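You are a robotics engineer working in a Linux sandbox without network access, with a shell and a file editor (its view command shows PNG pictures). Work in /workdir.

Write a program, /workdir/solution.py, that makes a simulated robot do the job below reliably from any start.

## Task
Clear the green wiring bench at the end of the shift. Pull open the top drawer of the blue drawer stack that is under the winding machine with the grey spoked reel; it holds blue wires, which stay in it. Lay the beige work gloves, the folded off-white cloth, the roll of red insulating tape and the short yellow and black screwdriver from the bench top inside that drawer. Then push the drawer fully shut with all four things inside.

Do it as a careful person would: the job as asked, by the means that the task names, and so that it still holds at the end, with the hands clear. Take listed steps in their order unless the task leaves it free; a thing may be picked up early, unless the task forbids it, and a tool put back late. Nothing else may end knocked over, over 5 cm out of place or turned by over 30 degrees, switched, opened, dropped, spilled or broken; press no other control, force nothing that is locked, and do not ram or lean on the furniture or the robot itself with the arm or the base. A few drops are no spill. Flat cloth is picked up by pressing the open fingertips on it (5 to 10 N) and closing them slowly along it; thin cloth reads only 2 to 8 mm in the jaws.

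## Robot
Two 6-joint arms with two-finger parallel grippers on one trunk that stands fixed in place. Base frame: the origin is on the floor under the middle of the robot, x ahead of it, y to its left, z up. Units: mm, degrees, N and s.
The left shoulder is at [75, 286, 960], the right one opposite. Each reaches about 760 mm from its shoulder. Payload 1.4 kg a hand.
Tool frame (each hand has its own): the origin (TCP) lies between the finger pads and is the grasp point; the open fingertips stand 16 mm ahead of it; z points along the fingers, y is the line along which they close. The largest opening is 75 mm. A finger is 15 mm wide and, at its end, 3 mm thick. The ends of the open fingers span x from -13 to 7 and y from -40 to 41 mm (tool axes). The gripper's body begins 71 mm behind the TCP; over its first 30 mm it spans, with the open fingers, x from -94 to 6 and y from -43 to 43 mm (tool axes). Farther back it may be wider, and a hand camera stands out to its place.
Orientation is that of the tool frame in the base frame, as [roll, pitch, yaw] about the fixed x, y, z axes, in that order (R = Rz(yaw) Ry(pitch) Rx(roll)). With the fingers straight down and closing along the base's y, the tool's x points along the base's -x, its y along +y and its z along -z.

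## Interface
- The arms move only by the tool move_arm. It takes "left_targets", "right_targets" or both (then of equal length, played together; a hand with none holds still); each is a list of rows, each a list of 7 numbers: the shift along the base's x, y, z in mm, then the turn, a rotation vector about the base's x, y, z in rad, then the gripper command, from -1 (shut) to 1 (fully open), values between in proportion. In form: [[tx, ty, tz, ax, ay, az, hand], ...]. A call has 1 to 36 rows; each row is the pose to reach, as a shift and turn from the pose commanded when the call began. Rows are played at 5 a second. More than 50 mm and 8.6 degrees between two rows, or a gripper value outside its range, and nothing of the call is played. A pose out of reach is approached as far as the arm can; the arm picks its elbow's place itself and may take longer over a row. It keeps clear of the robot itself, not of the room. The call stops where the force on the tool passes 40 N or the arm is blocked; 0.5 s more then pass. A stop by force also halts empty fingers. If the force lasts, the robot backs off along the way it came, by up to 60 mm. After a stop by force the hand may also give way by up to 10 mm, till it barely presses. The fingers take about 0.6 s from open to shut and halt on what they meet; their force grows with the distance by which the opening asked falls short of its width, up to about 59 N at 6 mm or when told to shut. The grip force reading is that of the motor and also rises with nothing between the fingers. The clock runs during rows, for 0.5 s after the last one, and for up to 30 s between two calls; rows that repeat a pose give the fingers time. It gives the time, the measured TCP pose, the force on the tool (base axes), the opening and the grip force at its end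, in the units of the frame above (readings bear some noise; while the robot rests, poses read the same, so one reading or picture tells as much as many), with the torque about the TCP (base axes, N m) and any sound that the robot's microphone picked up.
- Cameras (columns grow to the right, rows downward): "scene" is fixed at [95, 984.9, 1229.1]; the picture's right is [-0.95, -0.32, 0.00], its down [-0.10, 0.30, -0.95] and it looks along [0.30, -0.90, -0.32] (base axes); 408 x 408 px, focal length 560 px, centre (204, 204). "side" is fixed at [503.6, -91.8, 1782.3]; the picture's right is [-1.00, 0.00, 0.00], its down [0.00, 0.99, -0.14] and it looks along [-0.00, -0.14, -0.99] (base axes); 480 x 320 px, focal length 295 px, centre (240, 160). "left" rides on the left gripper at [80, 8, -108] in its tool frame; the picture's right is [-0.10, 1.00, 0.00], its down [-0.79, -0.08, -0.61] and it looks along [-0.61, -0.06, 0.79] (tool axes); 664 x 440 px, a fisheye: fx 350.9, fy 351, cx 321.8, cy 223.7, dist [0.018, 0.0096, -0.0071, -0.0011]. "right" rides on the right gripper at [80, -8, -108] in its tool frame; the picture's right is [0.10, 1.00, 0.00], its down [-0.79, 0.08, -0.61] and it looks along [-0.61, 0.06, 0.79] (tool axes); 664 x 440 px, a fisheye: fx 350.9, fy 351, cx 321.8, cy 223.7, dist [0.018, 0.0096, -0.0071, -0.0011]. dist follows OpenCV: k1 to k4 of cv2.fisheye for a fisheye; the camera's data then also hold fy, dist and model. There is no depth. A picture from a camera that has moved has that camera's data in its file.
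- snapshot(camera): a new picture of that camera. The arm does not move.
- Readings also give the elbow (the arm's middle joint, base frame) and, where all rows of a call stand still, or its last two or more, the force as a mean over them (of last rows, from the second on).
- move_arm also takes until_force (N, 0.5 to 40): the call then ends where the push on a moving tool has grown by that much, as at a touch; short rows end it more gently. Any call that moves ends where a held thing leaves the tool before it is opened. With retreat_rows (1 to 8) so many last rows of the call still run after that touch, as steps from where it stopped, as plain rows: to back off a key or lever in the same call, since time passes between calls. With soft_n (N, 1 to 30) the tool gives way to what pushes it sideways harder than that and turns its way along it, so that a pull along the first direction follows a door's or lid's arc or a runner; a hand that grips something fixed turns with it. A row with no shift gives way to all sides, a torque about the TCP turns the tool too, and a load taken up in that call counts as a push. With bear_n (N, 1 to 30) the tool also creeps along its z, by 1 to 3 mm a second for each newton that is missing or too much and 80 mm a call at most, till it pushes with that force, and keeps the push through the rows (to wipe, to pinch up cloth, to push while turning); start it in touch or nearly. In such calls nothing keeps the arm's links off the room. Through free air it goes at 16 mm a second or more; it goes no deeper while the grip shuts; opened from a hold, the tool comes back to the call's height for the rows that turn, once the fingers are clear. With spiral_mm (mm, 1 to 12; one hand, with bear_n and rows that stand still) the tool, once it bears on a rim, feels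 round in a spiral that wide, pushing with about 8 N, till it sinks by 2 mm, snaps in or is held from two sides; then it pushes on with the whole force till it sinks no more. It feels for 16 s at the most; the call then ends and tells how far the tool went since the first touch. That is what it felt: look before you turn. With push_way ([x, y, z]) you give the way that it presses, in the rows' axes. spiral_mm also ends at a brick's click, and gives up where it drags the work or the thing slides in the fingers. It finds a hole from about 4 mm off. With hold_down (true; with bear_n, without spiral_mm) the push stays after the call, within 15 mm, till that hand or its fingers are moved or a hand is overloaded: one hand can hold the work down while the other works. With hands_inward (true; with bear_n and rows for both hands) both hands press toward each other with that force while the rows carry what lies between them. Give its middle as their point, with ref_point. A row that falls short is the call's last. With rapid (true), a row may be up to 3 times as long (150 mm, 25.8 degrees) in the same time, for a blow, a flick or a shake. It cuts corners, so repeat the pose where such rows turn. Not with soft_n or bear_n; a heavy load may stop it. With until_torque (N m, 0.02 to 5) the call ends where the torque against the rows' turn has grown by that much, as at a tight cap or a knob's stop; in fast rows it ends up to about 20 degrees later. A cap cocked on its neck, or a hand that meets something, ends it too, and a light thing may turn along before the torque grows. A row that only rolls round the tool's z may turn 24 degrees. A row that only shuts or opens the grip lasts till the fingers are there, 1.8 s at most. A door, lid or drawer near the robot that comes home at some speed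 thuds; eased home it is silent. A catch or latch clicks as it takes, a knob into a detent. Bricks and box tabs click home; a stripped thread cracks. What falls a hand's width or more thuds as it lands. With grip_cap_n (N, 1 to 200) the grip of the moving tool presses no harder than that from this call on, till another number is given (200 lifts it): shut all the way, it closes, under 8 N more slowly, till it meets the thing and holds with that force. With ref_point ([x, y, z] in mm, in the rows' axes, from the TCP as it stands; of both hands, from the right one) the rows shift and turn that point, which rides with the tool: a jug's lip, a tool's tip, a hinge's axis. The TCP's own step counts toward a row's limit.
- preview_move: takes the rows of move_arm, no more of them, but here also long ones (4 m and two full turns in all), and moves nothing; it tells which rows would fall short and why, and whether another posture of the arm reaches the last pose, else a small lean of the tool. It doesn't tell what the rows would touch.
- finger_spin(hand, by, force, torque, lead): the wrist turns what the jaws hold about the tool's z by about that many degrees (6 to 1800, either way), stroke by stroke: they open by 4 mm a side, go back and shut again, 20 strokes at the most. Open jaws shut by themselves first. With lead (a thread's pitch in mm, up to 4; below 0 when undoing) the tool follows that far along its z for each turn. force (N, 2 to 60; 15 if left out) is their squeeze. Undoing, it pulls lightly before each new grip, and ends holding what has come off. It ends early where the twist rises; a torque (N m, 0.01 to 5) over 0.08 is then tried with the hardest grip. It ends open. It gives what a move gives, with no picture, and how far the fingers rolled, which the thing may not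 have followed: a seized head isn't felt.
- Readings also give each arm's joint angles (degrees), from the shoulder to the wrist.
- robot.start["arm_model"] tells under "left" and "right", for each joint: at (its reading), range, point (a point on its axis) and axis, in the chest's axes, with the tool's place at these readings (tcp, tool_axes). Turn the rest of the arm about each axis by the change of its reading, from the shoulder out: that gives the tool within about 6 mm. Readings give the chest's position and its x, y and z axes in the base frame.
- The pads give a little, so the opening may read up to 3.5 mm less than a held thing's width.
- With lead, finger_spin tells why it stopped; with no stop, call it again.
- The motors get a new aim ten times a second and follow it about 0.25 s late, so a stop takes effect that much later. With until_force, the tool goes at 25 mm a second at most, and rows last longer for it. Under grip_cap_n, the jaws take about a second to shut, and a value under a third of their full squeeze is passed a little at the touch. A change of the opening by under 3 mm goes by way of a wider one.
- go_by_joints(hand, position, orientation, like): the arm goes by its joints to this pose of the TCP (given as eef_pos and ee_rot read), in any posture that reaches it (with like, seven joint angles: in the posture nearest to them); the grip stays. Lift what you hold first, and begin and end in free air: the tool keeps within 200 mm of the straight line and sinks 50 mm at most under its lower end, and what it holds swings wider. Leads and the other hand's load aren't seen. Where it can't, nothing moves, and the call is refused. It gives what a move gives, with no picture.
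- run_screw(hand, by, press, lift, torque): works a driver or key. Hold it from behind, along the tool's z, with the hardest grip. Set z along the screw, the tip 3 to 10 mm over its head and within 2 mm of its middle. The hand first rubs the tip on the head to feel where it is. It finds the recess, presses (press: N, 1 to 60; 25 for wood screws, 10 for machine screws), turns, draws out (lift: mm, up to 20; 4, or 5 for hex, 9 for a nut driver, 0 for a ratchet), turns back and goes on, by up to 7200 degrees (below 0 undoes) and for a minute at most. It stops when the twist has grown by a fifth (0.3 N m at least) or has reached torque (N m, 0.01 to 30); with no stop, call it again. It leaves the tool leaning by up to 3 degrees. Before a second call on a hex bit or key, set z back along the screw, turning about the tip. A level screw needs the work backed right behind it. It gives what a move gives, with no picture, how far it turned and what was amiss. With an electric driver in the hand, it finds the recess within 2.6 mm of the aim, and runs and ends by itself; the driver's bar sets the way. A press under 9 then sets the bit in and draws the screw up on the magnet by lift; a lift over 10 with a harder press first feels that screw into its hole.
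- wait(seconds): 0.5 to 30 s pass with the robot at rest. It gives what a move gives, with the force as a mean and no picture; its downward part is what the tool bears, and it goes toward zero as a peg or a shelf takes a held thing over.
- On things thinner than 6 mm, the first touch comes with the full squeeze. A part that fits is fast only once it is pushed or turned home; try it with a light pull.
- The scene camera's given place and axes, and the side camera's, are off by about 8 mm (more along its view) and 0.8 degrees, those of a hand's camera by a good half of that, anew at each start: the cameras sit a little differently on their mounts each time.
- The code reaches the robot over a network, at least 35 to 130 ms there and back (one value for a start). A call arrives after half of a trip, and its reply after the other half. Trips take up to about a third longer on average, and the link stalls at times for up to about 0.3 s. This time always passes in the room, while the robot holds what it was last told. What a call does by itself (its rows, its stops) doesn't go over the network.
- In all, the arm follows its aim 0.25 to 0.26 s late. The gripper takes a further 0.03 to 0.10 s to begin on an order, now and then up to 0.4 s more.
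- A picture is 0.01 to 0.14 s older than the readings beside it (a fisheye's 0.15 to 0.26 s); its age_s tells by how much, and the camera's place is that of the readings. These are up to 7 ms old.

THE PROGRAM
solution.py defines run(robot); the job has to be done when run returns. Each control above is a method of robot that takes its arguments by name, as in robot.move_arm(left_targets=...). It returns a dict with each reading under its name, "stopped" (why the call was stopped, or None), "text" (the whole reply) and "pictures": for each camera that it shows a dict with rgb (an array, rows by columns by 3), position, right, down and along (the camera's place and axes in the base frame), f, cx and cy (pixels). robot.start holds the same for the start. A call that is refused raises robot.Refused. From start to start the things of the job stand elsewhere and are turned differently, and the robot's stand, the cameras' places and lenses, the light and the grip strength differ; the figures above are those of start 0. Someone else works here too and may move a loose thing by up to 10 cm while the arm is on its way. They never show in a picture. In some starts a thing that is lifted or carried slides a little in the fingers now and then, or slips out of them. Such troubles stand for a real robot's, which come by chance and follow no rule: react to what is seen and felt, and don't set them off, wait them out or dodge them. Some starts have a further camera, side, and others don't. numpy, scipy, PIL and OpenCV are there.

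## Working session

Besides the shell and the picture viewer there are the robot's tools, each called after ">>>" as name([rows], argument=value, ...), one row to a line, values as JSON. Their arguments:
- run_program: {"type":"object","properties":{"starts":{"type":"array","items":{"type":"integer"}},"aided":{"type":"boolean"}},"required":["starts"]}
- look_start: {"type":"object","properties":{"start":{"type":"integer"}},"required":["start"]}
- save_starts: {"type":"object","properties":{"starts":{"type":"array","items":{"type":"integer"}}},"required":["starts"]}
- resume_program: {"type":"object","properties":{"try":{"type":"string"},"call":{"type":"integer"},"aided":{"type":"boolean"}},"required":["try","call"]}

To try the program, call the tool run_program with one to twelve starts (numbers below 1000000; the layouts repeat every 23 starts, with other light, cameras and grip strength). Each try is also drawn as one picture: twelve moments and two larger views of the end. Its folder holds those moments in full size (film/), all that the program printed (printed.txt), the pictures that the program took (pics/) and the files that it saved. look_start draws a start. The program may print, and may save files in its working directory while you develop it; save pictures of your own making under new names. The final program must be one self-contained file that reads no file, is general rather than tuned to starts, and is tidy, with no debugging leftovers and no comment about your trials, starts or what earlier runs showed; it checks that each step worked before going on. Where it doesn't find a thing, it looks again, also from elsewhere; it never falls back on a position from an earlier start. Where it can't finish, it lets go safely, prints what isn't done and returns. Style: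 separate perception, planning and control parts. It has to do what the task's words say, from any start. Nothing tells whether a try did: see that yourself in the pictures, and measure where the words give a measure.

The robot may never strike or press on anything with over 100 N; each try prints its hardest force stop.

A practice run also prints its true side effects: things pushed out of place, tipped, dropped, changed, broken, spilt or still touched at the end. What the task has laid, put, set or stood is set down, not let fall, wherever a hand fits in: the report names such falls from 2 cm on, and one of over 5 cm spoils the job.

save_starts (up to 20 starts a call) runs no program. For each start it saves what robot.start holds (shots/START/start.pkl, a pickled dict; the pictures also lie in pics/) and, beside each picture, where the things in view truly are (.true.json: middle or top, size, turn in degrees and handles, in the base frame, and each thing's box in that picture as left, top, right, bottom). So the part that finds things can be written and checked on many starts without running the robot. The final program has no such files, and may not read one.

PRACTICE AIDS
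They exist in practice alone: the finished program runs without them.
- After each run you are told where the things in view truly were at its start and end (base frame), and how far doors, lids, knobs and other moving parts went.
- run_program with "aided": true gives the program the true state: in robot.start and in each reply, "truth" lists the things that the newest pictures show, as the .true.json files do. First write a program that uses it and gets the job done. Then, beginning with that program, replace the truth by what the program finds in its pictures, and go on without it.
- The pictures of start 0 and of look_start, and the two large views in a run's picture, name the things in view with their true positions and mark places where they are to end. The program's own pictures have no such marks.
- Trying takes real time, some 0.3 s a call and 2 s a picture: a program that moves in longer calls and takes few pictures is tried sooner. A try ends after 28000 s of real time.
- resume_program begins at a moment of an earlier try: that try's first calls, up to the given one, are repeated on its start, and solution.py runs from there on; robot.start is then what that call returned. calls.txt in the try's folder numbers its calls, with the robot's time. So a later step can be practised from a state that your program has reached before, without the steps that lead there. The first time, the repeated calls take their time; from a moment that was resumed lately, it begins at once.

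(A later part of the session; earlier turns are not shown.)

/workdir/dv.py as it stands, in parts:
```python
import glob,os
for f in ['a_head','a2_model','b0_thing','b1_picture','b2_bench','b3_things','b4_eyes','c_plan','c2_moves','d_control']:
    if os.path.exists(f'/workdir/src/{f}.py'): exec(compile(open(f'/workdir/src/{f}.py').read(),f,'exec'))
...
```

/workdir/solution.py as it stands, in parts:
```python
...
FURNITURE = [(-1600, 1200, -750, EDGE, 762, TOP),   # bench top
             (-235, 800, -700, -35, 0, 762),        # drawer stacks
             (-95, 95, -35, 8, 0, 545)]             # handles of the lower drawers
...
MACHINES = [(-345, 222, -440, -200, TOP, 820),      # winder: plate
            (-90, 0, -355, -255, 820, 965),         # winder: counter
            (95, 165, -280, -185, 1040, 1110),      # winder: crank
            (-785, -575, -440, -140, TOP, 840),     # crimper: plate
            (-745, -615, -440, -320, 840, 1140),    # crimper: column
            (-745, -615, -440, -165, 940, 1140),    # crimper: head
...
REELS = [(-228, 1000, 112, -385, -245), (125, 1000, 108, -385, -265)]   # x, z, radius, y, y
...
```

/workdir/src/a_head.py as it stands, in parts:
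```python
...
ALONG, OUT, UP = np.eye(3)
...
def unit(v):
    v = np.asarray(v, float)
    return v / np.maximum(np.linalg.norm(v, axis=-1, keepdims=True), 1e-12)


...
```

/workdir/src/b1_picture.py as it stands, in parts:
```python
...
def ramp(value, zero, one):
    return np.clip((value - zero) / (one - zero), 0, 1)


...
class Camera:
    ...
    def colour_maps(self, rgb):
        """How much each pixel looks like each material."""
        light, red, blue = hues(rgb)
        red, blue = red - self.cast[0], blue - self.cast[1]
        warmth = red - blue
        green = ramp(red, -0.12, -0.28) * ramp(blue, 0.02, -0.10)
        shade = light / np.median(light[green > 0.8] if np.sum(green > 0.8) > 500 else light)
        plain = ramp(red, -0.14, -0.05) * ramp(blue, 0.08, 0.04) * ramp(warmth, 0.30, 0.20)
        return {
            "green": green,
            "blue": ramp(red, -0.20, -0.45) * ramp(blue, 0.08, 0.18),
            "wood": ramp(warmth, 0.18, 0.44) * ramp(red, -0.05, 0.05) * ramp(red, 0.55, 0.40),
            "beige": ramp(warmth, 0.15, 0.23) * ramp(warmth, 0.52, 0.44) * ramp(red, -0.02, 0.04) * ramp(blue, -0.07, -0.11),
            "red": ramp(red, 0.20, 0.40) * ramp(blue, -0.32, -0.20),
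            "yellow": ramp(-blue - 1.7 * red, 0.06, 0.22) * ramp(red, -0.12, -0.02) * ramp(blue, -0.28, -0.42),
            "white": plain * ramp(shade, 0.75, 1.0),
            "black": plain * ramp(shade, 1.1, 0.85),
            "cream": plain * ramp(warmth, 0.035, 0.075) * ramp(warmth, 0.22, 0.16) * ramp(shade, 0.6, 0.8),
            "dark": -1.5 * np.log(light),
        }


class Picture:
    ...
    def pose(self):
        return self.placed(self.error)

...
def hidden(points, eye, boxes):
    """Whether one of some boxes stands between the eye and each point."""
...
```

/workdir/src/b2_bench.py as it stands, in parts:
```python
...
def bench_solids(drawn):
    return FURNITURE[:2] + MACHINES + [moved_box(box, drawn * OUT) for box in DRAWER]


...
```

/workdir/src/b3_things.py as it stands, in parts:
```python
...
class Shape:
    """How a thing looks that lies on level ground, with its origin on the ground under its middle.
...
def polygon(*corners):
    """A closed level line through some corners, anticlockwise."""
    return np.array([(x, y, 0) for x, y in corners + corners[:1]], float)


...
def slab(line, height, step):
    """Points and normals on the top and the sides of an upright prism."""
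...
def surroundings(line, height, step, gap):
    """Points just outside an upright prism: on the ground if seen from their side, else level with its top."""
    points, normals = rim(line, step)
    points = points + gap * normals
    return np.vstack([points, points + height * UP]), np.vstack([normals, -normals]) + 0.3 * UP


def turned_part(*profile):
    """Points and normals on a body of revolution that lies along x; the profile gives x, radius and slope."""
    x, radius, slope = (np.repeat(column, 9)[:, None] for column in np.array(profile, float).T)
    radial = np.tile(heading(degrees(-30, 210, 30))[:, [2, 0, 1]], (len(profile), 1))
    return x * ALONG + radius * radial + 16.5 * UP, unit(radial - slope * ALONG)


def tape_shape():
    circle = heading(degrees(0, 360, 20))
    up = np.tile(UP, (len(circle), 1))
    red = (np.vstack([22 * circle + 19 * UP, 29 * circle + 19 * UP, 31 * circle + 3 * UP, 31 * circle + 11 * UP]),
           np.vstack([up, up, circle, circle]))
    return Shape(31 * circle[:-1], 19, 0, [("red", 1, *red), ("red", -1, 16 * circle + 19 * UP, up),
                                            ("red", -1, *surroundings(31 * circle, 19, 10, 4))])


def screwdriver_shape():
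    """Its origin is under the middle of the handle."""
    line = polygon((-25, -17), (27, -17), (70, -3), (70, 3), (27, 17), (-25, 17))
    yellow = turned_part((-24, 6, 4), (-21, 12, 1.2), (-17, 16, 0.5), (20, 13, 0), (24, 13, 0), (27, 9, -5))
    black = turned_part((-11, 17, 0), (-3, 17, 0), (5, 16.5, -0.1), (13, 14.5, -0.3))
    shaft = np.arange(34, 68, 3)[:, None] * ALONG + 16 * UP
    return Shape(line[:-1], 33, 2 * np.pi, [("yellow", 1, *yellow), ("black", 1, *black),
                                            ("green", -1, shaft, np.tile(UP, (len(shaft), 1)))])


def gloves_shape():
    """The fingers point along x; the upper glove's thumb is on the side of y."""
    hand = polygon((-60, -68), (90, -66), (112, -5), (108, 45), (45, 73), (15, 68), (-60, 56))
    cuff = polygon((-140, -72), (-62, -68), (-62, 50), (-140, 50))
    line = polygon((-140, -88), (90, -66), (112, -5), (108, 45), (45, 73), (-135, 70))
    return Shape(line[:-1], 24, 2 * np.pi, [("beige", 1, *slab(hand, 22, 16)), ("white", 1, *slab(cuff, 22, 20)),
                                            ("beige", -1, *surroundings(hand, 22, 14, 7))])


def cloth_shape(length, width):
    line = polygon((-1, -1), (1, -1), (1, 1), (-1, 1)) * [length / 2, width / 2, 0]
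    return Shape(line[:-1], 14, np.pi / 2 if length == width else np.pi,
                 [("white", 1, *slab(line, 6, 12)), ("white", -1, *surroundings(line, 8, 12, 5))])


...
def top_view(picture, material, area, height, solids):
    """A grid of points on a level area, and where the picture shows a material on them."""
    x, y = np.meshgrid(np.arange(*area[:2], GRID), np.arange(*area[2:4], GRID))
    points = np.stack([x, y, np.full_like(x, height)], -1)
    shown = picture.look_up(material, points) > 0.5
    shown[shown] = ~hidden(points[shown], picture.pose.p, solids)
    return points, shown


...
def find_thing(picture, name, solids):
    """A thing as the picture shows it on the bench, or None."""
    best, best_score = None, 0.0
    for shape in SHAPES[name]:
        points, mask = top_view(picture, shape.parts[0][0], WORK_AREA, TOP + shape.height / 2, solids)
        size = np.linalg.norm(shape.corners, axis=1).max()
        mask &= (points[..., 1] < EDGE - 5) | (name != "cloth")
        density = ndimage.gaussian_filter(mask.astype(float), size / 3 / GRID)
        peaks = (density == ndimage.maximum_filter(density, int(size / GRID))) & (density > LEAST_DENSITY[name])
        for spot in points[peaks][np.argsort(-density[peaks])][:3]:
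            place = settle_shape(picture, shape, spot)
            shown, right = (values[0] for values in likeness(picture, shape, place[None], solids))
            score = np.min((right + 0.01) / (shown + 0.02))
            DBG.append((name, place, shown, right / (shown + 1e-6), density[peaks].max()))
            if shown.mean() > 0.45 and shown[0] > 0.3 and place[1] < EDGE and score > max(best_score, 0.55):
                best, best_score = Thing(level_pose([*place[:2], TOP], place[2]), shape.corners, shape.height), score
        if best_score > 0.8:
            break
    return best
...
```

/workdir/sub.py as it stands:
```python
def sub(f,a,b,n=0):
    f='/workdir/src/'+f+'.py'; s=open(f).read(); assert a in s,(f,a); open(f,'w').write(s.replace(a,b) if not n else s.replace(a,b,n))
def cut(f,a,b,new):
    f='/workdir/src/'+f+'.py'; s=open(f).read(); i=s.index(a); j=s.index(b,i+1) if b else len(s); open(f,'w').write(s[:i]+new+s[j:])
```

View /workdir/v/a.png

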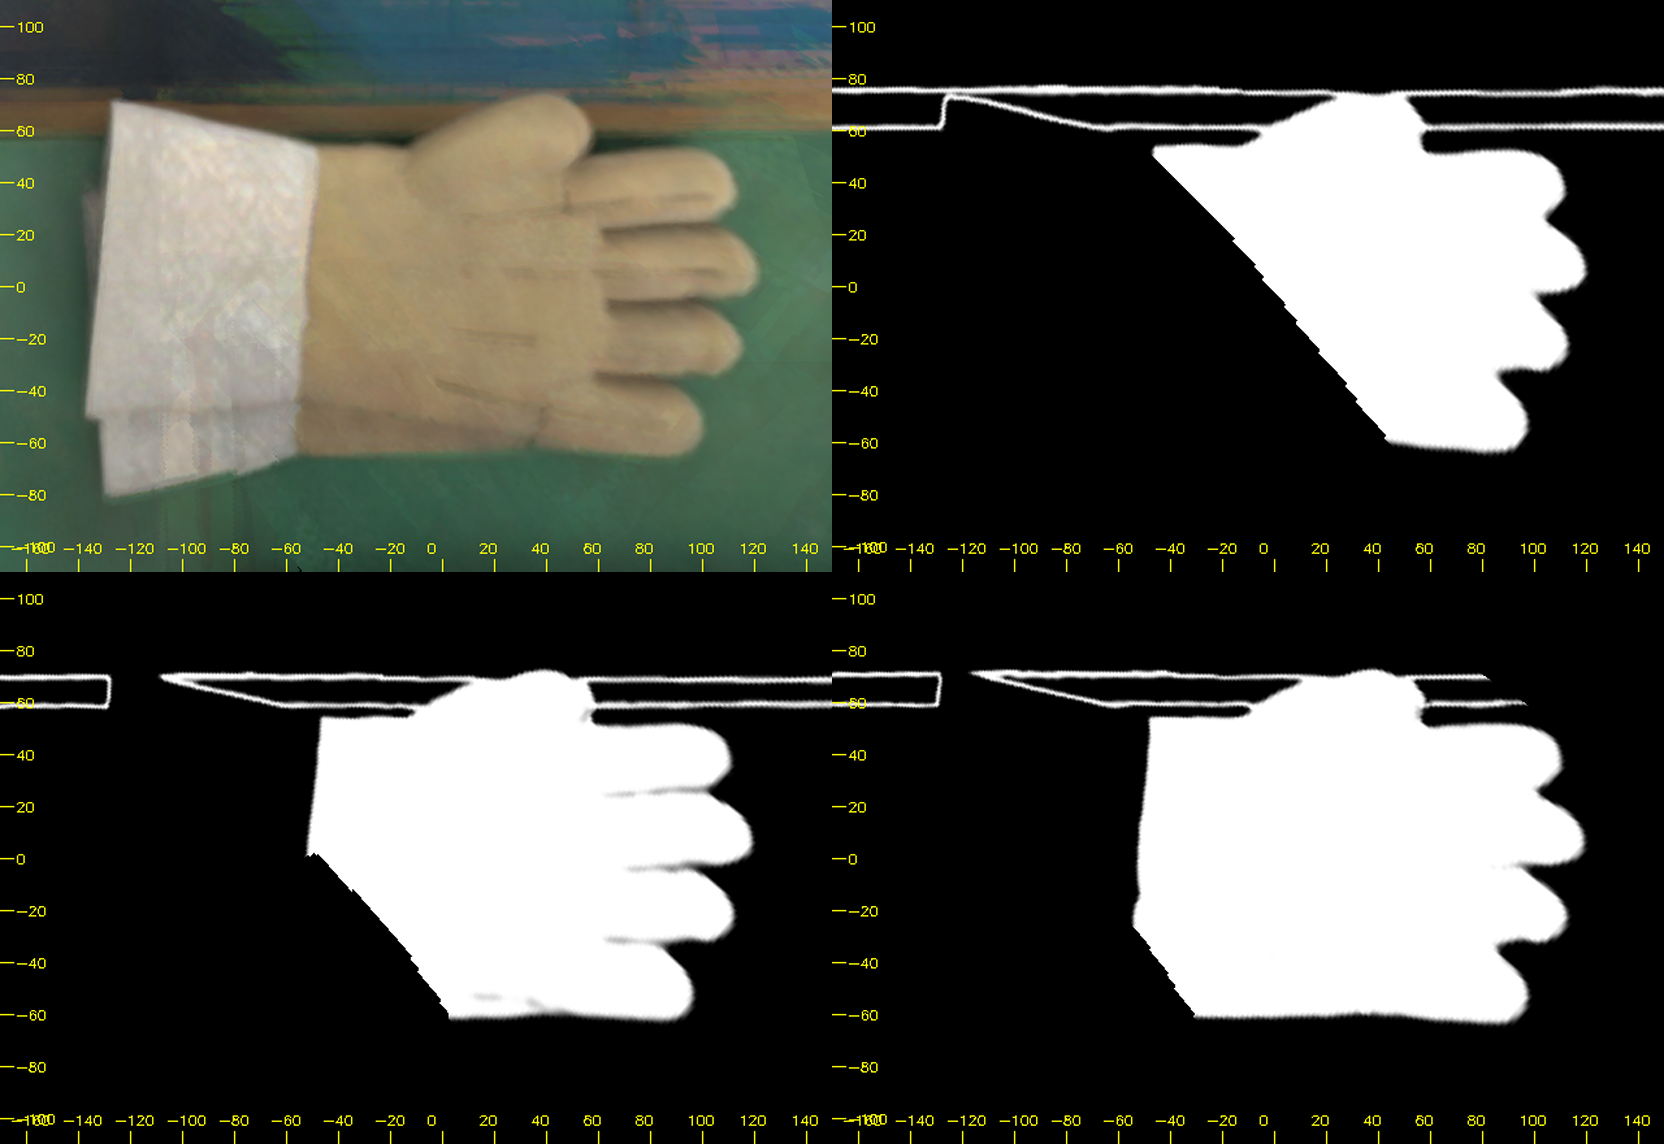

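```bash
cd /workdir && python - <<'E'
from sub import *
cut('b3_things','    hand = polygon(','def cloth_shape','''    hand = polygon((-54, -63), (95, -63), (119, 8), (108, 50), (58, 52), (52, 70), (30, 72), (-10, 54), (-48, 54))
    cuff = polygon((-133, -70), (-56, -63), (-50, 54), (-127, 68))
    line = polygon((-133, -80), (95, -63), (119, 8), (108, 50), (45, 73), (-127, 71))
    return Shape(line[:-1], 26, 2 * np.pi, [("beige", 1, *slab(hand, 19, 14)), ("white", 1, *slab(cuff, 15, 20)),
                                            ("beige", -1, *surroundings(hand, 19, 12, 5))])


''')
sub('b3_things','("white", -1, *surroundings(line, 8, 12, 5))','("pale", -1, *surroundings(line, 8, 12, 5))')
sub('b3_things','''("red", -1, 16 * circle + 19 * UP, up),
                                            ("red", -1, *surroundings(31 * circle, 19, 10, 4))])''','''("red", -1, *surroundings(31 * circle, 19, 10, 3))])''')
cut('b3_things','    yellow = turned_part(','def gloves_shape','''    butt = turned_part((-24, 6, 4), (-21, 12, 1.2), (-17, 16, 0.5))
    collar = turned_part((20, 13, 0), (24, 13, 0), (27, 9, -5))
    grip = turned_part((-11, 17, 0), (-3, 17, 0), (5, 16.5, -0.1), (13, 14.5, -0.3))
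    shaft = np.arange(34, 68, 3)[:, None] * ALONG + 15 * UP
    return Shape(line[:-1], 33, 2 * np.pi, [("yellow", 1, *np.hstack([butt, collar])), ("grey", 1, *grip),
                                            ("grey", 1, shaft, np.tile(UP, (len(shaft), 1))),
                                            ("green", 1, *surroundings(line, 25, 8, 5))])


''')
sub('b1_picture','''        return {
            "green": green,''','''        beige = ramp(warmth, 0.15, 0.23) * ramp(warmth, 0.52, 0.44) * ramp(red, -0.02, 0.04) * ramp(blue, -0.07, -0.11)
        white = plain * ramp(shade, 0.75, 1.0)
        return {
            "green": green, "grey": plain, "white": white, "beige": beige, "pale": np.maximum(white, beige),''')
cut('b1_picture','            "beige": ramp(warmth','            "red"','')
cut('b1_picture','            "white": plain','            "cream"','')
sub('b2_bench','''    return FURNITURE[:2] + MACHINES +''','''    reels = [(x - radius, x + radius, back, front, z - radius, z + radius) for x, z, radius, back, front in REELS]
    return FURNITURE[:2] + MACHINES + reels +''')
sub('b3_things','''            score = np.min((right + 0.01) / (shown + 0.02))
''','''            matches = (right + 0.01) / (shown + 0.02)
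            score = (matches.mean() + matches[0]) / 2
''')
sub('b3_things','max(best_score, 0.55)','max(best_score, 0.7)')
sub('b3_things','if best_score > 0.8:','if best_score > 0.85:')
sub('b3_things','''    shown[shown] = ~hidden(points[shown], picture.pose.p, solids)
''','''    shown &= unit(picture.pose.p - points)[..., 2] > 0.33
    shown[shown] = ~hidden(points[shown], picture.pose.p, solids)
''')
E
python t16.py 11 0; python t16.py s "range(23)"
```

```text
 0open 553  gl -            cl -            ta -            sc -            0.1s 
 1open 349  gl -            cl -            ta -            sc -            0.1s 
      true [ 13.4 -99.7   0. ] [0.99, 0.54] [0.51, 0.06]
 2glov 244  gl -            cl -            ta -            sc -            0.1s 
      true [-257.4  -73.5   -0. ] [1.0, 0.21, 1.0] [0.72, 0.56, 0.85]
 3glov 284  gl( 21 -113  15) cl( 94 117  -5) ta -            sc -            0.8s 
      gloves [-234.8 -178.1    0.3] [0.75, 0.47, 0.74] [0.86, 0.94, 0.51] 0.39
      true [-256.   -65.1    0. ] [0.86, 0.25, 0.79] [0.18, 0.16, 0.63]
      cloth [-344.  -176.1    1.3] [0.36, 0.34] [0.8, 0.65] 0.65
      cloth [-327.1 -182.6    1.5] [0.53, 0.42] [0.83, 0.65] 0.74
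      cloth [-273.2 -159.3   -0. ] [1.0, 0.66] [0.7, 0.65] 0.74
      true [-420.7 -299.1    3.1] [0.0, 0.07] [0.0, 0.0]
 5glov 205  gl              cl -            ta -            sc -            0.1s 
      true [  65.8 -125.2    0. ] [1.0, 1.0] [0.62, 0.94]
 7glov 234  gl              cl -            ta -            sc -            0.1s 
      true [  65.8 -125.2    0. ] [1.0, 1.0] [0.65, 0.8]
 8clot 212  gl              cl( 12  -0  -2) ta -            sc -            0.2s 
      cloth [-409.1 -299.6   -0. ] [0.95, 0.67] [0.93, 1.0] 0.91
      true [-420.7 -299.1    3.1] [0.84, 0.65] [1.0, 0.92]
      true [  65.8 -125.2    0. ] [0.61, 0.62] [0.52, 0.94]
 9clot 180  gl              cl(  3   2   0) ta -            sc -            0.2s 
10clot 206  gl              cl -            ta -            sc -            0.6s 
      cloth [-316.7 -214.9    0.8] [0.61, 0.63] [0.35, 0.92] 0.38
      cloth [-319.2 -220.7    0.4] [0.66, 0.7] [0.47, 0.81] 0.47
      cloth [-376.  -214.9    0.5] [0.93, 0.87] [0.36, 0.92] 0.56
      true [-420.7 -201.5   -1.6] [0.69, 0.59] [0.18, 0.86]
11clot 420  gl              cl -            ta -            sc -            0.1s 
      true [-85.6  65.8  -2.8] [0.89, 0.72] [0.39, 0.57]
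12clot 267  gl              cl              ta -            sc -            0.1s 
13clot   7  gl              cl              ta -            sc -            0.1s 
14clot 261  gl              cl              ta -            sc -            0.1s 
      true [  65.8 -125.2    0. ] [0.91, 0.85] [0.67, 0.68]
15tape 188  gl              cl              ta(  3  -2   0) sc -            0.1s 
16tape 143  gl              cl              ta(  7   1   0) sc -            0.1s 
17tape  80  gl              cl              ta -            sc -            0.1s 
      tape [  97.1 -126.5    0. ] [0.87, 0.85] [0.44, 0.89] 0.75
      true [  67.9 -125.9    0. ] [0.79, 0.59] [0.34, 0.92]
18tape 160  gl              cl              ta -            sc -            0.1s 
      tape [-97.7 -88.8   0. ] [0.78, 0.69] [0.44, 0.89] 0.46
      true [ -82.7 -108.2    0. ] [0.7, 0.7] [0.7, 0.99]
19tape 223  gl              cl              ta(  0  -0   0) sc -            0.2s 
20tape 182  gl              cl              ta( -0  -0   0) sc -            0.2s 
21tape 172  gl              cl              ta( -2  -1   0) sc -            0.2s 
22tape 158  gl              cl              ta( -3  -0   0) sc -            0.1s 
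23tape 157  gl              cl              ta( 63 -19   0) sc -            0.5s 
      tape [ -29.2 -122.6    0. ] [1.0, 0.92] [0.81, 0.83] 1.00
      true [ -91.9 -103.2    0. ] [1.0, 1.0] [0.23, 0.65]
24tape 344  gl              cl              ta              sc -            0.1s 
25scre 212  gl              cl              ta              sc( -1  -3  -2) 0.5s 
26scre 219  gl              cl              ta              sc( -3  -1  -2) 0.4s 
27scre 215  gl              cl              ta              sc( -6   5  -0) 0.3s 
28scre 235  gl              cl              ta              sc( 34 -35  -2) 0.4s 
      screwdriver [-473.2 -124.9    2.2] [1.0, 1.0, 1.0, 0.82] [0.92, 0.94, 0.9, 0.59] 0.35
      true [-507.4  -89.9    2.2] [1.0, 1.0, 0.92, 0.91] [0.12, 0.06, 0.0, 0.69]
29scre 305  gl              cl              ta              sc              0.1s 
30shut 345  gl              cl              ta              sc              0.1s 
31shut 596  gl              cl              ta              sc              0.1s 
 0l 484  gl( -5  -8  -2) cl( 62 208  -8) ta -            sc -            0.6s 
      cloth [-343.9  -92.    -0.2] [1.0, 1.0] [0.62, 0.85] 0.81
      cloth [-420.4 -298.9    1.5] [0.89, 0.85] [0.43, 0.96] 0.81
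      cloth [-358.3  -90.9    1.4] [1.0, 1.0] [0.94, 0.78] 0.90
      true [-420.7 -299.1    3.1] [0.9, 0.81] [0.43, 0.95]
 0r 444  gl(  3   3   1) cl(  1   0   0) ta -            sc( -0  -2  -6) 0.4s 
 1l 439  gl( -7  -8  -1) cl(  3   0  -4) ta -            sc -            0.4s 
      gloves [-264.3  -81.4   -0. ] [0.53, 1.0, 0.54] [0.78, 0.94, 0.94] 0.45
      true [-257.4  -73.5   -0. ] [0.51, 1.0, 0.51] [0.7, 0.72, 0.68]
 1r 255  gl(  1   3   1) cl(  2   4   0) ta -            sc(  3  -1  -2) 0.4s 
 2l 265  gl(-16   4  12) cl( 51 204  -8) ta -            sc -            0.7s 
      gloves [-273.3  -69.4    0.2] [0.88, 0.94, 0.83] [0.66, 0.89, 0.94] 0.64
      true [-257.  -73.   -0.] [0.76, 0.93, 0.7] [0.73, 0.72, 0.76]
      cloth [-368.7  -94.9   -0.1] [0.92, 0.84] [0.82, 0.75] 0.89
      cloth [-355.3  -96.8    1.4] [1.0, 0.97] [0.82, 0.5] 0.95
      cloth [-348.8 -126.9    0.9] [1.0, 1.0] [0.77, 0.49] 0.98
      true [-420.  -299.     3.1] [0.45, 0.48] [0.94, 0.98]
 2r 394  gl( -4 -12   1) cl( 65 226  -9) ta -            sc -            0.4s 
      gloves [-260.9  -84.7    0. ] [0.61, 0.52, 0.53] [0.98, 0.99, 0.97] 0.60
      true [-257.  -73.   -0.] [0.7, 0.52, 0.54] [0.91, 0.65, 0.66]
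      cloth [-380.   -88.1   -0.2] [0.34, 0.28] [0.98, 0.73] 0.58
      cloth [-358.4  -92.6    1.4] [0.49, 0.4] [1.0, 0.74] 0.71
      cloth [-355.3  -72.8    1.4] [0.67, 0.42] [0.97, 0.72] 0.82
      true [-420.  -299.     3.1] [0.0, 0.0] [0.0, 0.0]
 3l 463  gl(-10  -6  -2) cl -            ta -            sc -            0.3s 
      gloves [-267.9  -79.6   -0. ] [0.97, 0.16, 0.87] [0.86, 0.92, 0.92] 0.69
      true [-257.4  -73.5   -0. ] [1.0, 0.24, 0.98] [0.79, 0.07, 0.79]
 3r 216  gl( -1   2   2) cl(  3   1  -2) ta -            sc(  2   0   4) 0.4s 
 4l 452  gl(-11  -1   4) cl(  2   2  -3) ta -            sc -            0.3s 
      gloves [-269.3  -74.     0.1] [0.7, 1.0, 0.63] [0.76, 0.95, 0.89] 0.53
      true [-258.1  -72.8   -0. ] [0.62, 1.0, 0.56] [0.79, 0.74, 0.88]
 4r 418  gl(  6  -1   3) cl(  3   0  -2) ta( -3  -1   0) sc(  3  -2  -5) 0.4s 
 5l 434  gl( -8  -7  -1) cl(  3  -1  -1) ta -            sc -            0.3s 
      gloves [-266.4  -79.4   -0. ] [0.77, 1.0, 0.73] [0.8, 0.95, 0.99] 0.59
      true [-258.1  -72.8   -0. ] [0.75, 1.0, 0.7] [0.77, 0.69, 0.83]
 5r 235  gl(  1  -1   3) cl(  3   4  -0) ta -            sc(  3  -0  -4) 0.4s 
 6l 517  gl -            cl( 61 207  -9) ta -            sc(  1  -3   6) 0.6s 
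      cloth [-330.9  -95.6   -0.1] [0.91, 0.88] [0.7, 0.95] 0.81
      cloth [-417.4 -297.9    1.6] [1.0, 1.0] [0.81, 0.96] 0.81
      cloth [-358.8  -93.3    1.4] [1.0, 1.0] [0.9, 0.85] 0.90
      true [-420.  -299.8    3.1] [1.0, 1.0] [0.78, 0.95]
 6r 374  gl(  4   0   2) cl(  1   1  -2) ta -            sc(  2   2  -3) 0.4s 
 7l 480  gl(-11   5   6) cl(  3   1  -0) ta -            sc -            0.4s 
      gloves [-268.7  -67.7    0.1] [0.61, 1.0, 0.56] [0.71, 0.95, 0.99] 0.44
      true [-258.1  -72.8   -0. ] [0.52, 1.0, 0.55] [0.78, 0.79, 0.89]
 7r 288  gl( -0   0   1) cl(  3  -0  -2) ta -            sc -            0.5s 
 8l 416  gl -            cl -            ta( -1  -9   0) sc -            0.1s 
 8r 329  gl(  1   1   3) cl(  3   2  -0) ta( -1  -0   0) sc(  5  -1 -171) 0.5s 
 9l 469  gl -            cl(  2   1  -1) ta -            sc(  1   0 -11) 0.5s 
 9r 496  gl(  1   4   1) cl(  2   1  -2) ta -            sc(  2   0  -5) 0.6s 
10l 431  gl( -8  -7  -1) cl( 38 211  -7) ta -            sc -            0.3s 
      gloves [-265.7  -80.3   -0. ] [0.84, 0.69, 0.82] [0.8, 1.0, 0.99] 0.62
      true [-258.1  -72.8   -0. ] [0.79, 0.79, 0.76] [0.8, 0.68, 0.83]
      cloth [-382.6  -88.1    1.4] [0.5, 0.5] [0.94, 0.68] 0.64
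      true [-420.7 -299.1    3.1] [0.16, 0.24] [1.0, 0.87]
10r 275  gl(  1  -4  -1) cl(  2   1  -2) ta -            sc(  1   0  -2) 0.6s 
11l 441  gl -            cl( 62 207  -7) ta -            sc -            0.5s 
      gloves [-259.6  -78.6    0. ] [0.29, 1.0, 0.37] [0.73, 0.91, 0.97] 0.26
      true [-257.4  -73.5   -0. ] [0.29, 1.0, 0.37] [0.64, 0.75, 0.75]
      cloth [-333.1  -96.1    1.4] [1.0, 0.93] [0.69, 0.93] 0.83
      cloth [-357.8  -92.4    1.4] [1.0, 1.0] [0.9, 0.85] 0.91
      true [-420.  -299.8    3.1] [1.0, 0.97] [0.13, 0.97]
      screwdriver [-443.6 -157.     5. ] [1.0, 1.0, 1.0, 0.97] [0.66, 0.85, 1.0, 0.35] 0.32
      true [-447.8 -154.1   -1.6] [1.0, 1.0, 1.0, 1.0] [0.66, 0.57, 1.0, 0.47]
11r 411  gl -            cl( -1   2   2) ta -            sc(  0   3  -1) 0.5s 
12l 409  gl -            cl(  2   2   3) ta -            sc(  1  -0  -8) 0.5s 
12r 275  gl(  2  -3  -2) cl(  2   4   0) ta -            sc(  2   0  -3) 0.5s 
13l 478  gl( -6  -7  -1) cl( 60 208  -8) ta -            sc -            0.5s 
      cloth [-335.2  -93.1    1.5] [1.0, 1.0] [0.66, 0.85] 0.81
      cloth [-421.2 -295.2    1.5] [0.65, 0.64] [0.73, 0.94] 0.81
      cloth [-360.9  -91.1    1.4] [1.0, 1.0] [0.94, 0.78] 0.90
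      true [-420.7 -299.1    3.1] [0.66, 0.6] [0.7, 0.93]
13r 265  gl(  2   0   2) cl(  2  -3  -2) ta( -3  -0   0) sc( -1  -5  -1) 0.5s 
14l 449  gl( -8  -7   0) cl( 55 211 -13) ta -            sc -            0.6s 
      gloves [-265.7  -79.6    0. ] [0.83, 0.9, 0.76] [0.8, 0.97, 0.98] 0.61
      true [-258.1  -72.8   -0. ] [0.75, 0.97, 0.73] [0.77, 0.74, 0.8]
      cloth [-382.5  -84.3    1.3] [0.68, 0.67] [0.85, 0.83] 0.79
      cloth [-418.6 -301.1    1.6] [0.3, 0.34] [0.94, 0.95] 0.79
      cloth [-366.   -88.5    1.4] [0.9, 0.77] [0.96, 0.76] 0.88
      true [-420.7 -299.1    3.1] [0.28, 0.31] [0.99, 0.86]
14r 261  gl(  2   2   2) cl(  3   1  -2) ta -            sc(  2  -1  -1) 0.6s 
15l 232  gl(-13  -6   1) cl( 25 212 -18) ta -            sc -            0.5s 
      gloves [-270.2  -79.3    0. ] [0.87, 1.0, 0.79] [0.82, 0.82, 0.96] 0.68
      true [-257.  -73.   -0.] [0.82, 1.0, 0.76] [0.83, 0.67, 0.74]
      cloth [-369.   -93.4    1.4] [0.98, 0.93] [0.8, 0.73] 0.87
      cloth [-394.5  -87.4    1.2] [0.97, 0.89] [0.94, 0.63] 0.94
      true [-420.  -299.     3.1] [0.6, 0.52] [0.93, 0.95]
      true [-464.5 -137.3    2.5] [1.0, 1.0, 0.33, 0.75] [0.81, 0.69, 0.08, 0.32]
15r 379  gl -            cl -            ta -            sc -            0.4s 
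16l 451  gl( -6 -11  -3) cl(  1   1  -4) ta -            sc -            0.4s 
      gloves [-264.3  -83.6   -0.1] [0.75, 1.0, 0.7] [0.8, 0.97, 0.98] 0.57
      true [-258.1  -72.8   -0. ] [0.69, 1.0, 0.67] [0.77, 0.74, 0.84]
16r 199  gl(  1  36 -78) cl(  3   3   1) ta -            sc(  2  -2  -5) 0.5s 
      gloves [-257.5  -36.5    4.9] [0.94, 1.0, 0.88] [0.71, 1.0, 0.8] 0.59
      true [-258.1  -72.8   -0. ] [0.82, 1.0, 0.77] [0.92, 0.99, 1.0]
17l 450  gl( -5 -10  -3) cl(  3  -1   0) ta -            sc -            0.4s 
      gloves [-262.7  -83.1   -0. ] [0.76, 1.0, 0.73] [0.81, 0.97, 0.98] 0.58
      true [-258.1  -72.8   -0. ] [0.71, 1.0, 0.7] [0.81, 0.76, 0.87]
17r 266  gl(  1   2   1) cl(  1   4   1) ta -            sc(  1  -3  -2) 0.5s 
18l 487  gl(-17  -6  -2) cl( 38 215 -19) ta( -1   0   0) sc -            0.6s 
      gloves [-273.8  -79.4   -0. ] [0.37, 1.0, 0.41] [0.86, 0.94, 0.98] 0.39
      true [-257.  -73.   -0.] [0.34, 0.97, 0.39] [0.85, 0.67, 0.56]
      cloth [-356.4  -91.6    1.4] [0.89, 0.75] [0.8, 0.76] 0.85
      cloth [-438.2 -295.3    0.2] [0.26, 0.36] [0.63, 1.0] 0.85
      cloth [-381.5  -83.6    1.2] [1.0, 1.0] [0.92, 0.71] 0.93
      true [-420.  -299.     3.1] [0.14, 0.25] [0.96, 1.0]
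      screwdriver [-521.7  -66.1    4. ] [1.0, 1.0, 1.0, 1.0] [0.59, 0.81, 1.0, 0.81] 0.26
      true [-529.   -78.     1.6] [1.0, 1.0, 1.0, 0.94] [0.68, 0.65, 0.03, 0.8]
18r 452  gl -            cl -            ta -            sc -            1.0s 
19l 497  gl( -5  -5  -0) cl(  1   1  -3) ta -            sc -            0.4s 
19r 254  gl(  2  -1  -2) cl(  2   3  -0) ta -            sc(  1   0  -0) 0.4s 
20l 388  gl -            cl -            ta( -3  -2   0) sc -            0.1s 
20r 443  gl( -5   6   5) cl(  2   2  -2) ta -            sc(  1  -1  -8) 0.6s 
21l 488  gl( -7  -7  -1) cl(  1   1  -4) ta -            sc -            0.3s 
21r 249  gl(  2  -4  -3) cl(  2   3  -1) ta -            sc(  2   0  -3) 0.5s 
22l 454  gl( -6  -7   0) cl( 31 217 -15) ta -            sc -            0.3s 
      cloth [-389.9  -81.7    1.3] [0.53, 0.53] [0.95, 0.76] 0.71
      true [-420.7 -299.1    3.1] [0.16, 0.24] [0.98, 0.87]
22r 266  gl(  4   3   3) cl(  3   3  -1) ta( -4  -2   0) sc(  5  -1  -5) 0.5s 
```

```bash
cd /workdir; ls; wc -l src/*; cat mk.sh; cat src/a_head.py src/a2_model.py src/b0_thing.py
```

```text
cam.py
dv.py
e1.py
e2.py
e3.py
e4.py
fake.py
kin.py
mk.sh
mont.py
ov.py
pics
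pr.sh
runs
shots
solution.py
src
src_old1
src_old2
start0
sub.py
t1.py
t10.py
t11.py
t12.py
t13.py
t14.py
t15.py
t16.py
t17.py
t2.py
t3.py
t4.py
t5.py
t6.py
t7.py
t8.py
t9.py
tab.py
v
vw.py
   49 src/a2_model.py
  121 src/a_head.py
   25 src/b0_thing.py
  242 src/b1_picture.py
   83 src/b2_bench.py
  155 src/b3_things.py
  181 src/c2_moves.py
  200 src/c_plan.py
  122 src/d_control.py
  249 src/e_job.py
   49 src/x_dev.py
 1476 total
cat src/a_head.py src/a2_model.py src/b0_thing.py src/c_plan.py src/c2_moves.py src/d_control.py src/e_job.py src/x_dev.py $1 > solution.py
"""Clear the wiring bench: open the drawer, lay four things in it, push it shut.

Parts: geometry helpers, perception, planning, control, and the job itself.
Units are mm, degrees in the constants and radians inside.

The bench frame has its origin on the floor under the middle of the shut
drawer's handle, x along the bench (to the left for one who faces it), y out of
the bench along the drawer's runners and z up.
"""
import itertools
from dataclasses import dataclass, replace

import cv2
import numpy as np
from scipy import ndimage, optimize
from scipy.spatial.transform import Rotation

# =============================================================================
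# Geometry helpers
# =============================================================================

ALONG, OUT, UP = np.eye(3)


class Failure(Exception):
    """A step of the job cannot be done."""


def unit(v):
    v = np.asarray(v, float)
    return v / np.maximum(np.linalg.norm(v, axis=-1, keepdims=True), 1e-12)


def turn(vector):
    """Rotation matrix of a rotation vector."""
    return Rotation.from_rotvec(vector).as_matrix()


def turn_vector(matrix):
    return Rotation.from_matrix(matrix).as_rotvec()


def heading(angle):
    """Level unit vector(s) at an angle from the x axis."""
    angle = np.asarray(angle, float)
    return np.stack([np.cos(angle), np.sin(angle), np.zeros_like(angle)], -1)


def bearing(vector):
    return np.arctan2(vector[..., 1], vector[..., 0])


def wrap(angle):
    return (angle + np.pi) % (2 * np.pi) - np.pi


@dataclass
class Pose:
    """A frame: its origin p and its axes, the columns of R."""
    p: np.ndarray
    R: np.ndarray

    def out(self, points):
        return np.asarray(points, float) @ self.R.T + self.p

    def into(self, points):
        return (np.asarray(points, float) - self.p) @ self.R

    def __matmul__(self, other):
        return Pose(self.out(other.p), self.R @ other.R)

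    def inverse(self):
        return Pose(-self.p @ self.R, self.R.T)

    def shifted(self, shift):
        return Pose(self.p + shift, self.R)

    def toward(self, other, part):
        swing = turn_vector(other.R @ self.R.T)
        return Pose(self.p + part * (other.p - self.p), turn(part * swing) @ self.R)

    def gap(self, other):
        """Distance and angle to another pose."""
        return np.linalg.norm(other.p - self.p), np.linalg.norm(turn_vector(other.R @ self.R.T))


def level_pose(point, angle):
    return Pose(np.asarray(point, float), turn(angle * UP))


def tool_axes(way, closing):
    """Orientation with the fingers along one direction, closing as near as can be along another."""
    z = unit(way)
    y = unit(closing - z * np.sum(closing * z, -1, keepdims=True))
    return np.stack([np.cross(y, z), y, np.broadcast_to(z, y.shape)], -1)


def leaning(azimuth, tilt, roll=0.0):
    """Orientations with the fingers tilted from straight down toward an azimuth.

    With no roll they close along a level line, and the camera is on the lower side.
    """
    azimuth, tilt, roll = np.broadcast_arrays(azimuth, tilt, roll)
    way = heading(azimuth) * np.sin(tilt)[..., None] - UP * np.cos(tilt)[..., None]
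    level = heading(azimuth + np.pi / 2)
    return tool_axes(way, level * np.cos(roll)[..., None] + np.cross(way, level) * np.sin(roll)[..., None])


def moved_box(box, shift):
    return tuple(np.add(box, np.repeat(shift, 2)))


def grid(*ranges):
    """All combinations of some values, as one flat array for each."""
    return [values.ravel().astype(float) for values in np.meshgrid(*ranges, indexing="ij")]


def degrees(first, last, step):
    return np.radians(np.arange(first, last + step / 2, step))


# =============================================================================
# The work place and the robot (boxes are x, x, y, y, z, z)
# =============================================================================

TOP = 800.0                 # height of the bench top
EDGE = -22.0                # y of its front edge
HANDLE = 699.0              # height of the drawer's handle
FLOOR = 605.0               # height of the drawer's floor
INSIDE = (-200, 200, -460, -55)     # of the shut drawer
PULLS = (380, 350, 320, 300, 280)   # how far the drawer may be drawn; its runners end at 400

MAT = (-1500, 252, -712, -23.5, 795.5, TOP)
BOARD = (-1500, 256, -23, EDGE, 759, 795.5)         # the wooden edge under the mat
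LABELS = [(-75, 75, -35, -35, 715, 744), (-75, 75, -35, -35, 552, 581)]     # of the top drawer and the next
STACK = (-238, 241, -51, -35, 98, 592)              # fronts of the lower drawers
BAR = (88, 6.2)                                     # a handle's half length and radius
HANDLES = (536, 163)                                # height of the second handle, and drop to the next
FLANGE = (-228.6, -247, 998, 109)                   # middle and radius of the wooden reel's face
FURNITURE = [(-1600, 1200, -750, EDGE, 759, TOP),   # bench top
             (-238, 800, -700, -35, 0, 760),        # drawer stacks
             (-95, 95, -35, 8, 0, 545)]             # handles of the lower drawers
DRAWER = [(-238, 239, -52, -35, 590, 747), (-220, 220, -460, -35, 595, FLOOR),  # front, floor
          (-220, -200, -460, -35, 595, 737), (200, 220, -460, -35, 595, 737)]   # sides
MACHINES = [(-338.5, 220, -440, -201, TOP, 819),      # winder: plate
            (-767, -570, -458, -143.5, TOP, 838),     # crimper: plate
            (-90, 0, -355, -255, 820, 965),         # winder: counter
            (95, 165, -280, -185, 1040, 1110),      # winder: crank
            (-745, -615, -440, -320, 840, 1140),    # crimper: column
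            (-745, -615, -440, -165, 940, 1140),    # crimper: head
            (-665, -595, -540, -270, 1120, 1400),   # crimper: reel
            (310, 620, -480, -130, TOP, 930)]       # heater on the next bench
REELS = [(-228, 1000, 112, -385, -245), (125, 1000, 108, -385, -265)]   # x, z, radius, y, y

FINGER = np.array([(-44, 0, -38.5), (-7.6, 0, 15.3), (4.9, 0, 15.9), (7.3, 1.6, 14.2),      # its outline, from
                   (7.7, 6.2, -13.3), (7.7, 21.7, -50.5), (8.5, 22.6, -59.6)])              # the pad's plane
MOUNT_SPREAD = (0.008, 4.0)     # how far a pose may be off: radians and mm
FIXED_SPREAD = (0.014, 8.0)
HAND_SPREAD = (0.045, 6.0)
EDGE_NOISE = 2.5                # pixels

TRUNK = [(-90, 162, -438, 438, 785, 853), (-70, 70, -70, 70, 0, 785),   # in the base frame
         (-85, -20, -32, 32, 850, 2000)]
HANG = 115.0                # how far the cloth hangs below the TCP
FULL_OPENING = 75.0
TIP = np.array([-3.0, 0.0, 16.0])       # the middle of the fingers' ends, in the tool frame
NO_LOAD = np.zeros((0, 4))
JOINT_WEIGHTS = np.array([500.0, 450.0, 400.0, 260.0, 200.0, 140.0])    # mm of travel for a radian


@dataclass
class Thing:
    """A loose thing on the bench as seen: its pose, the corners of its outline in that, its height."""
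    pose: Pose
    corners: np.ndarray
    height: float

    @property
    def middle(self):
        return self.pose.p

    @property
    def axis(self):
        return self.pose.R[:, 0]

    @property
    def outline(self):
        return self.pose.out(self.corners)

    @property
    def box(self):
        low, high = self.outline.min(0), self.outline.max(0)
        return low[0], high[0], low[1], high[1], TOP, TOP + self.height
```

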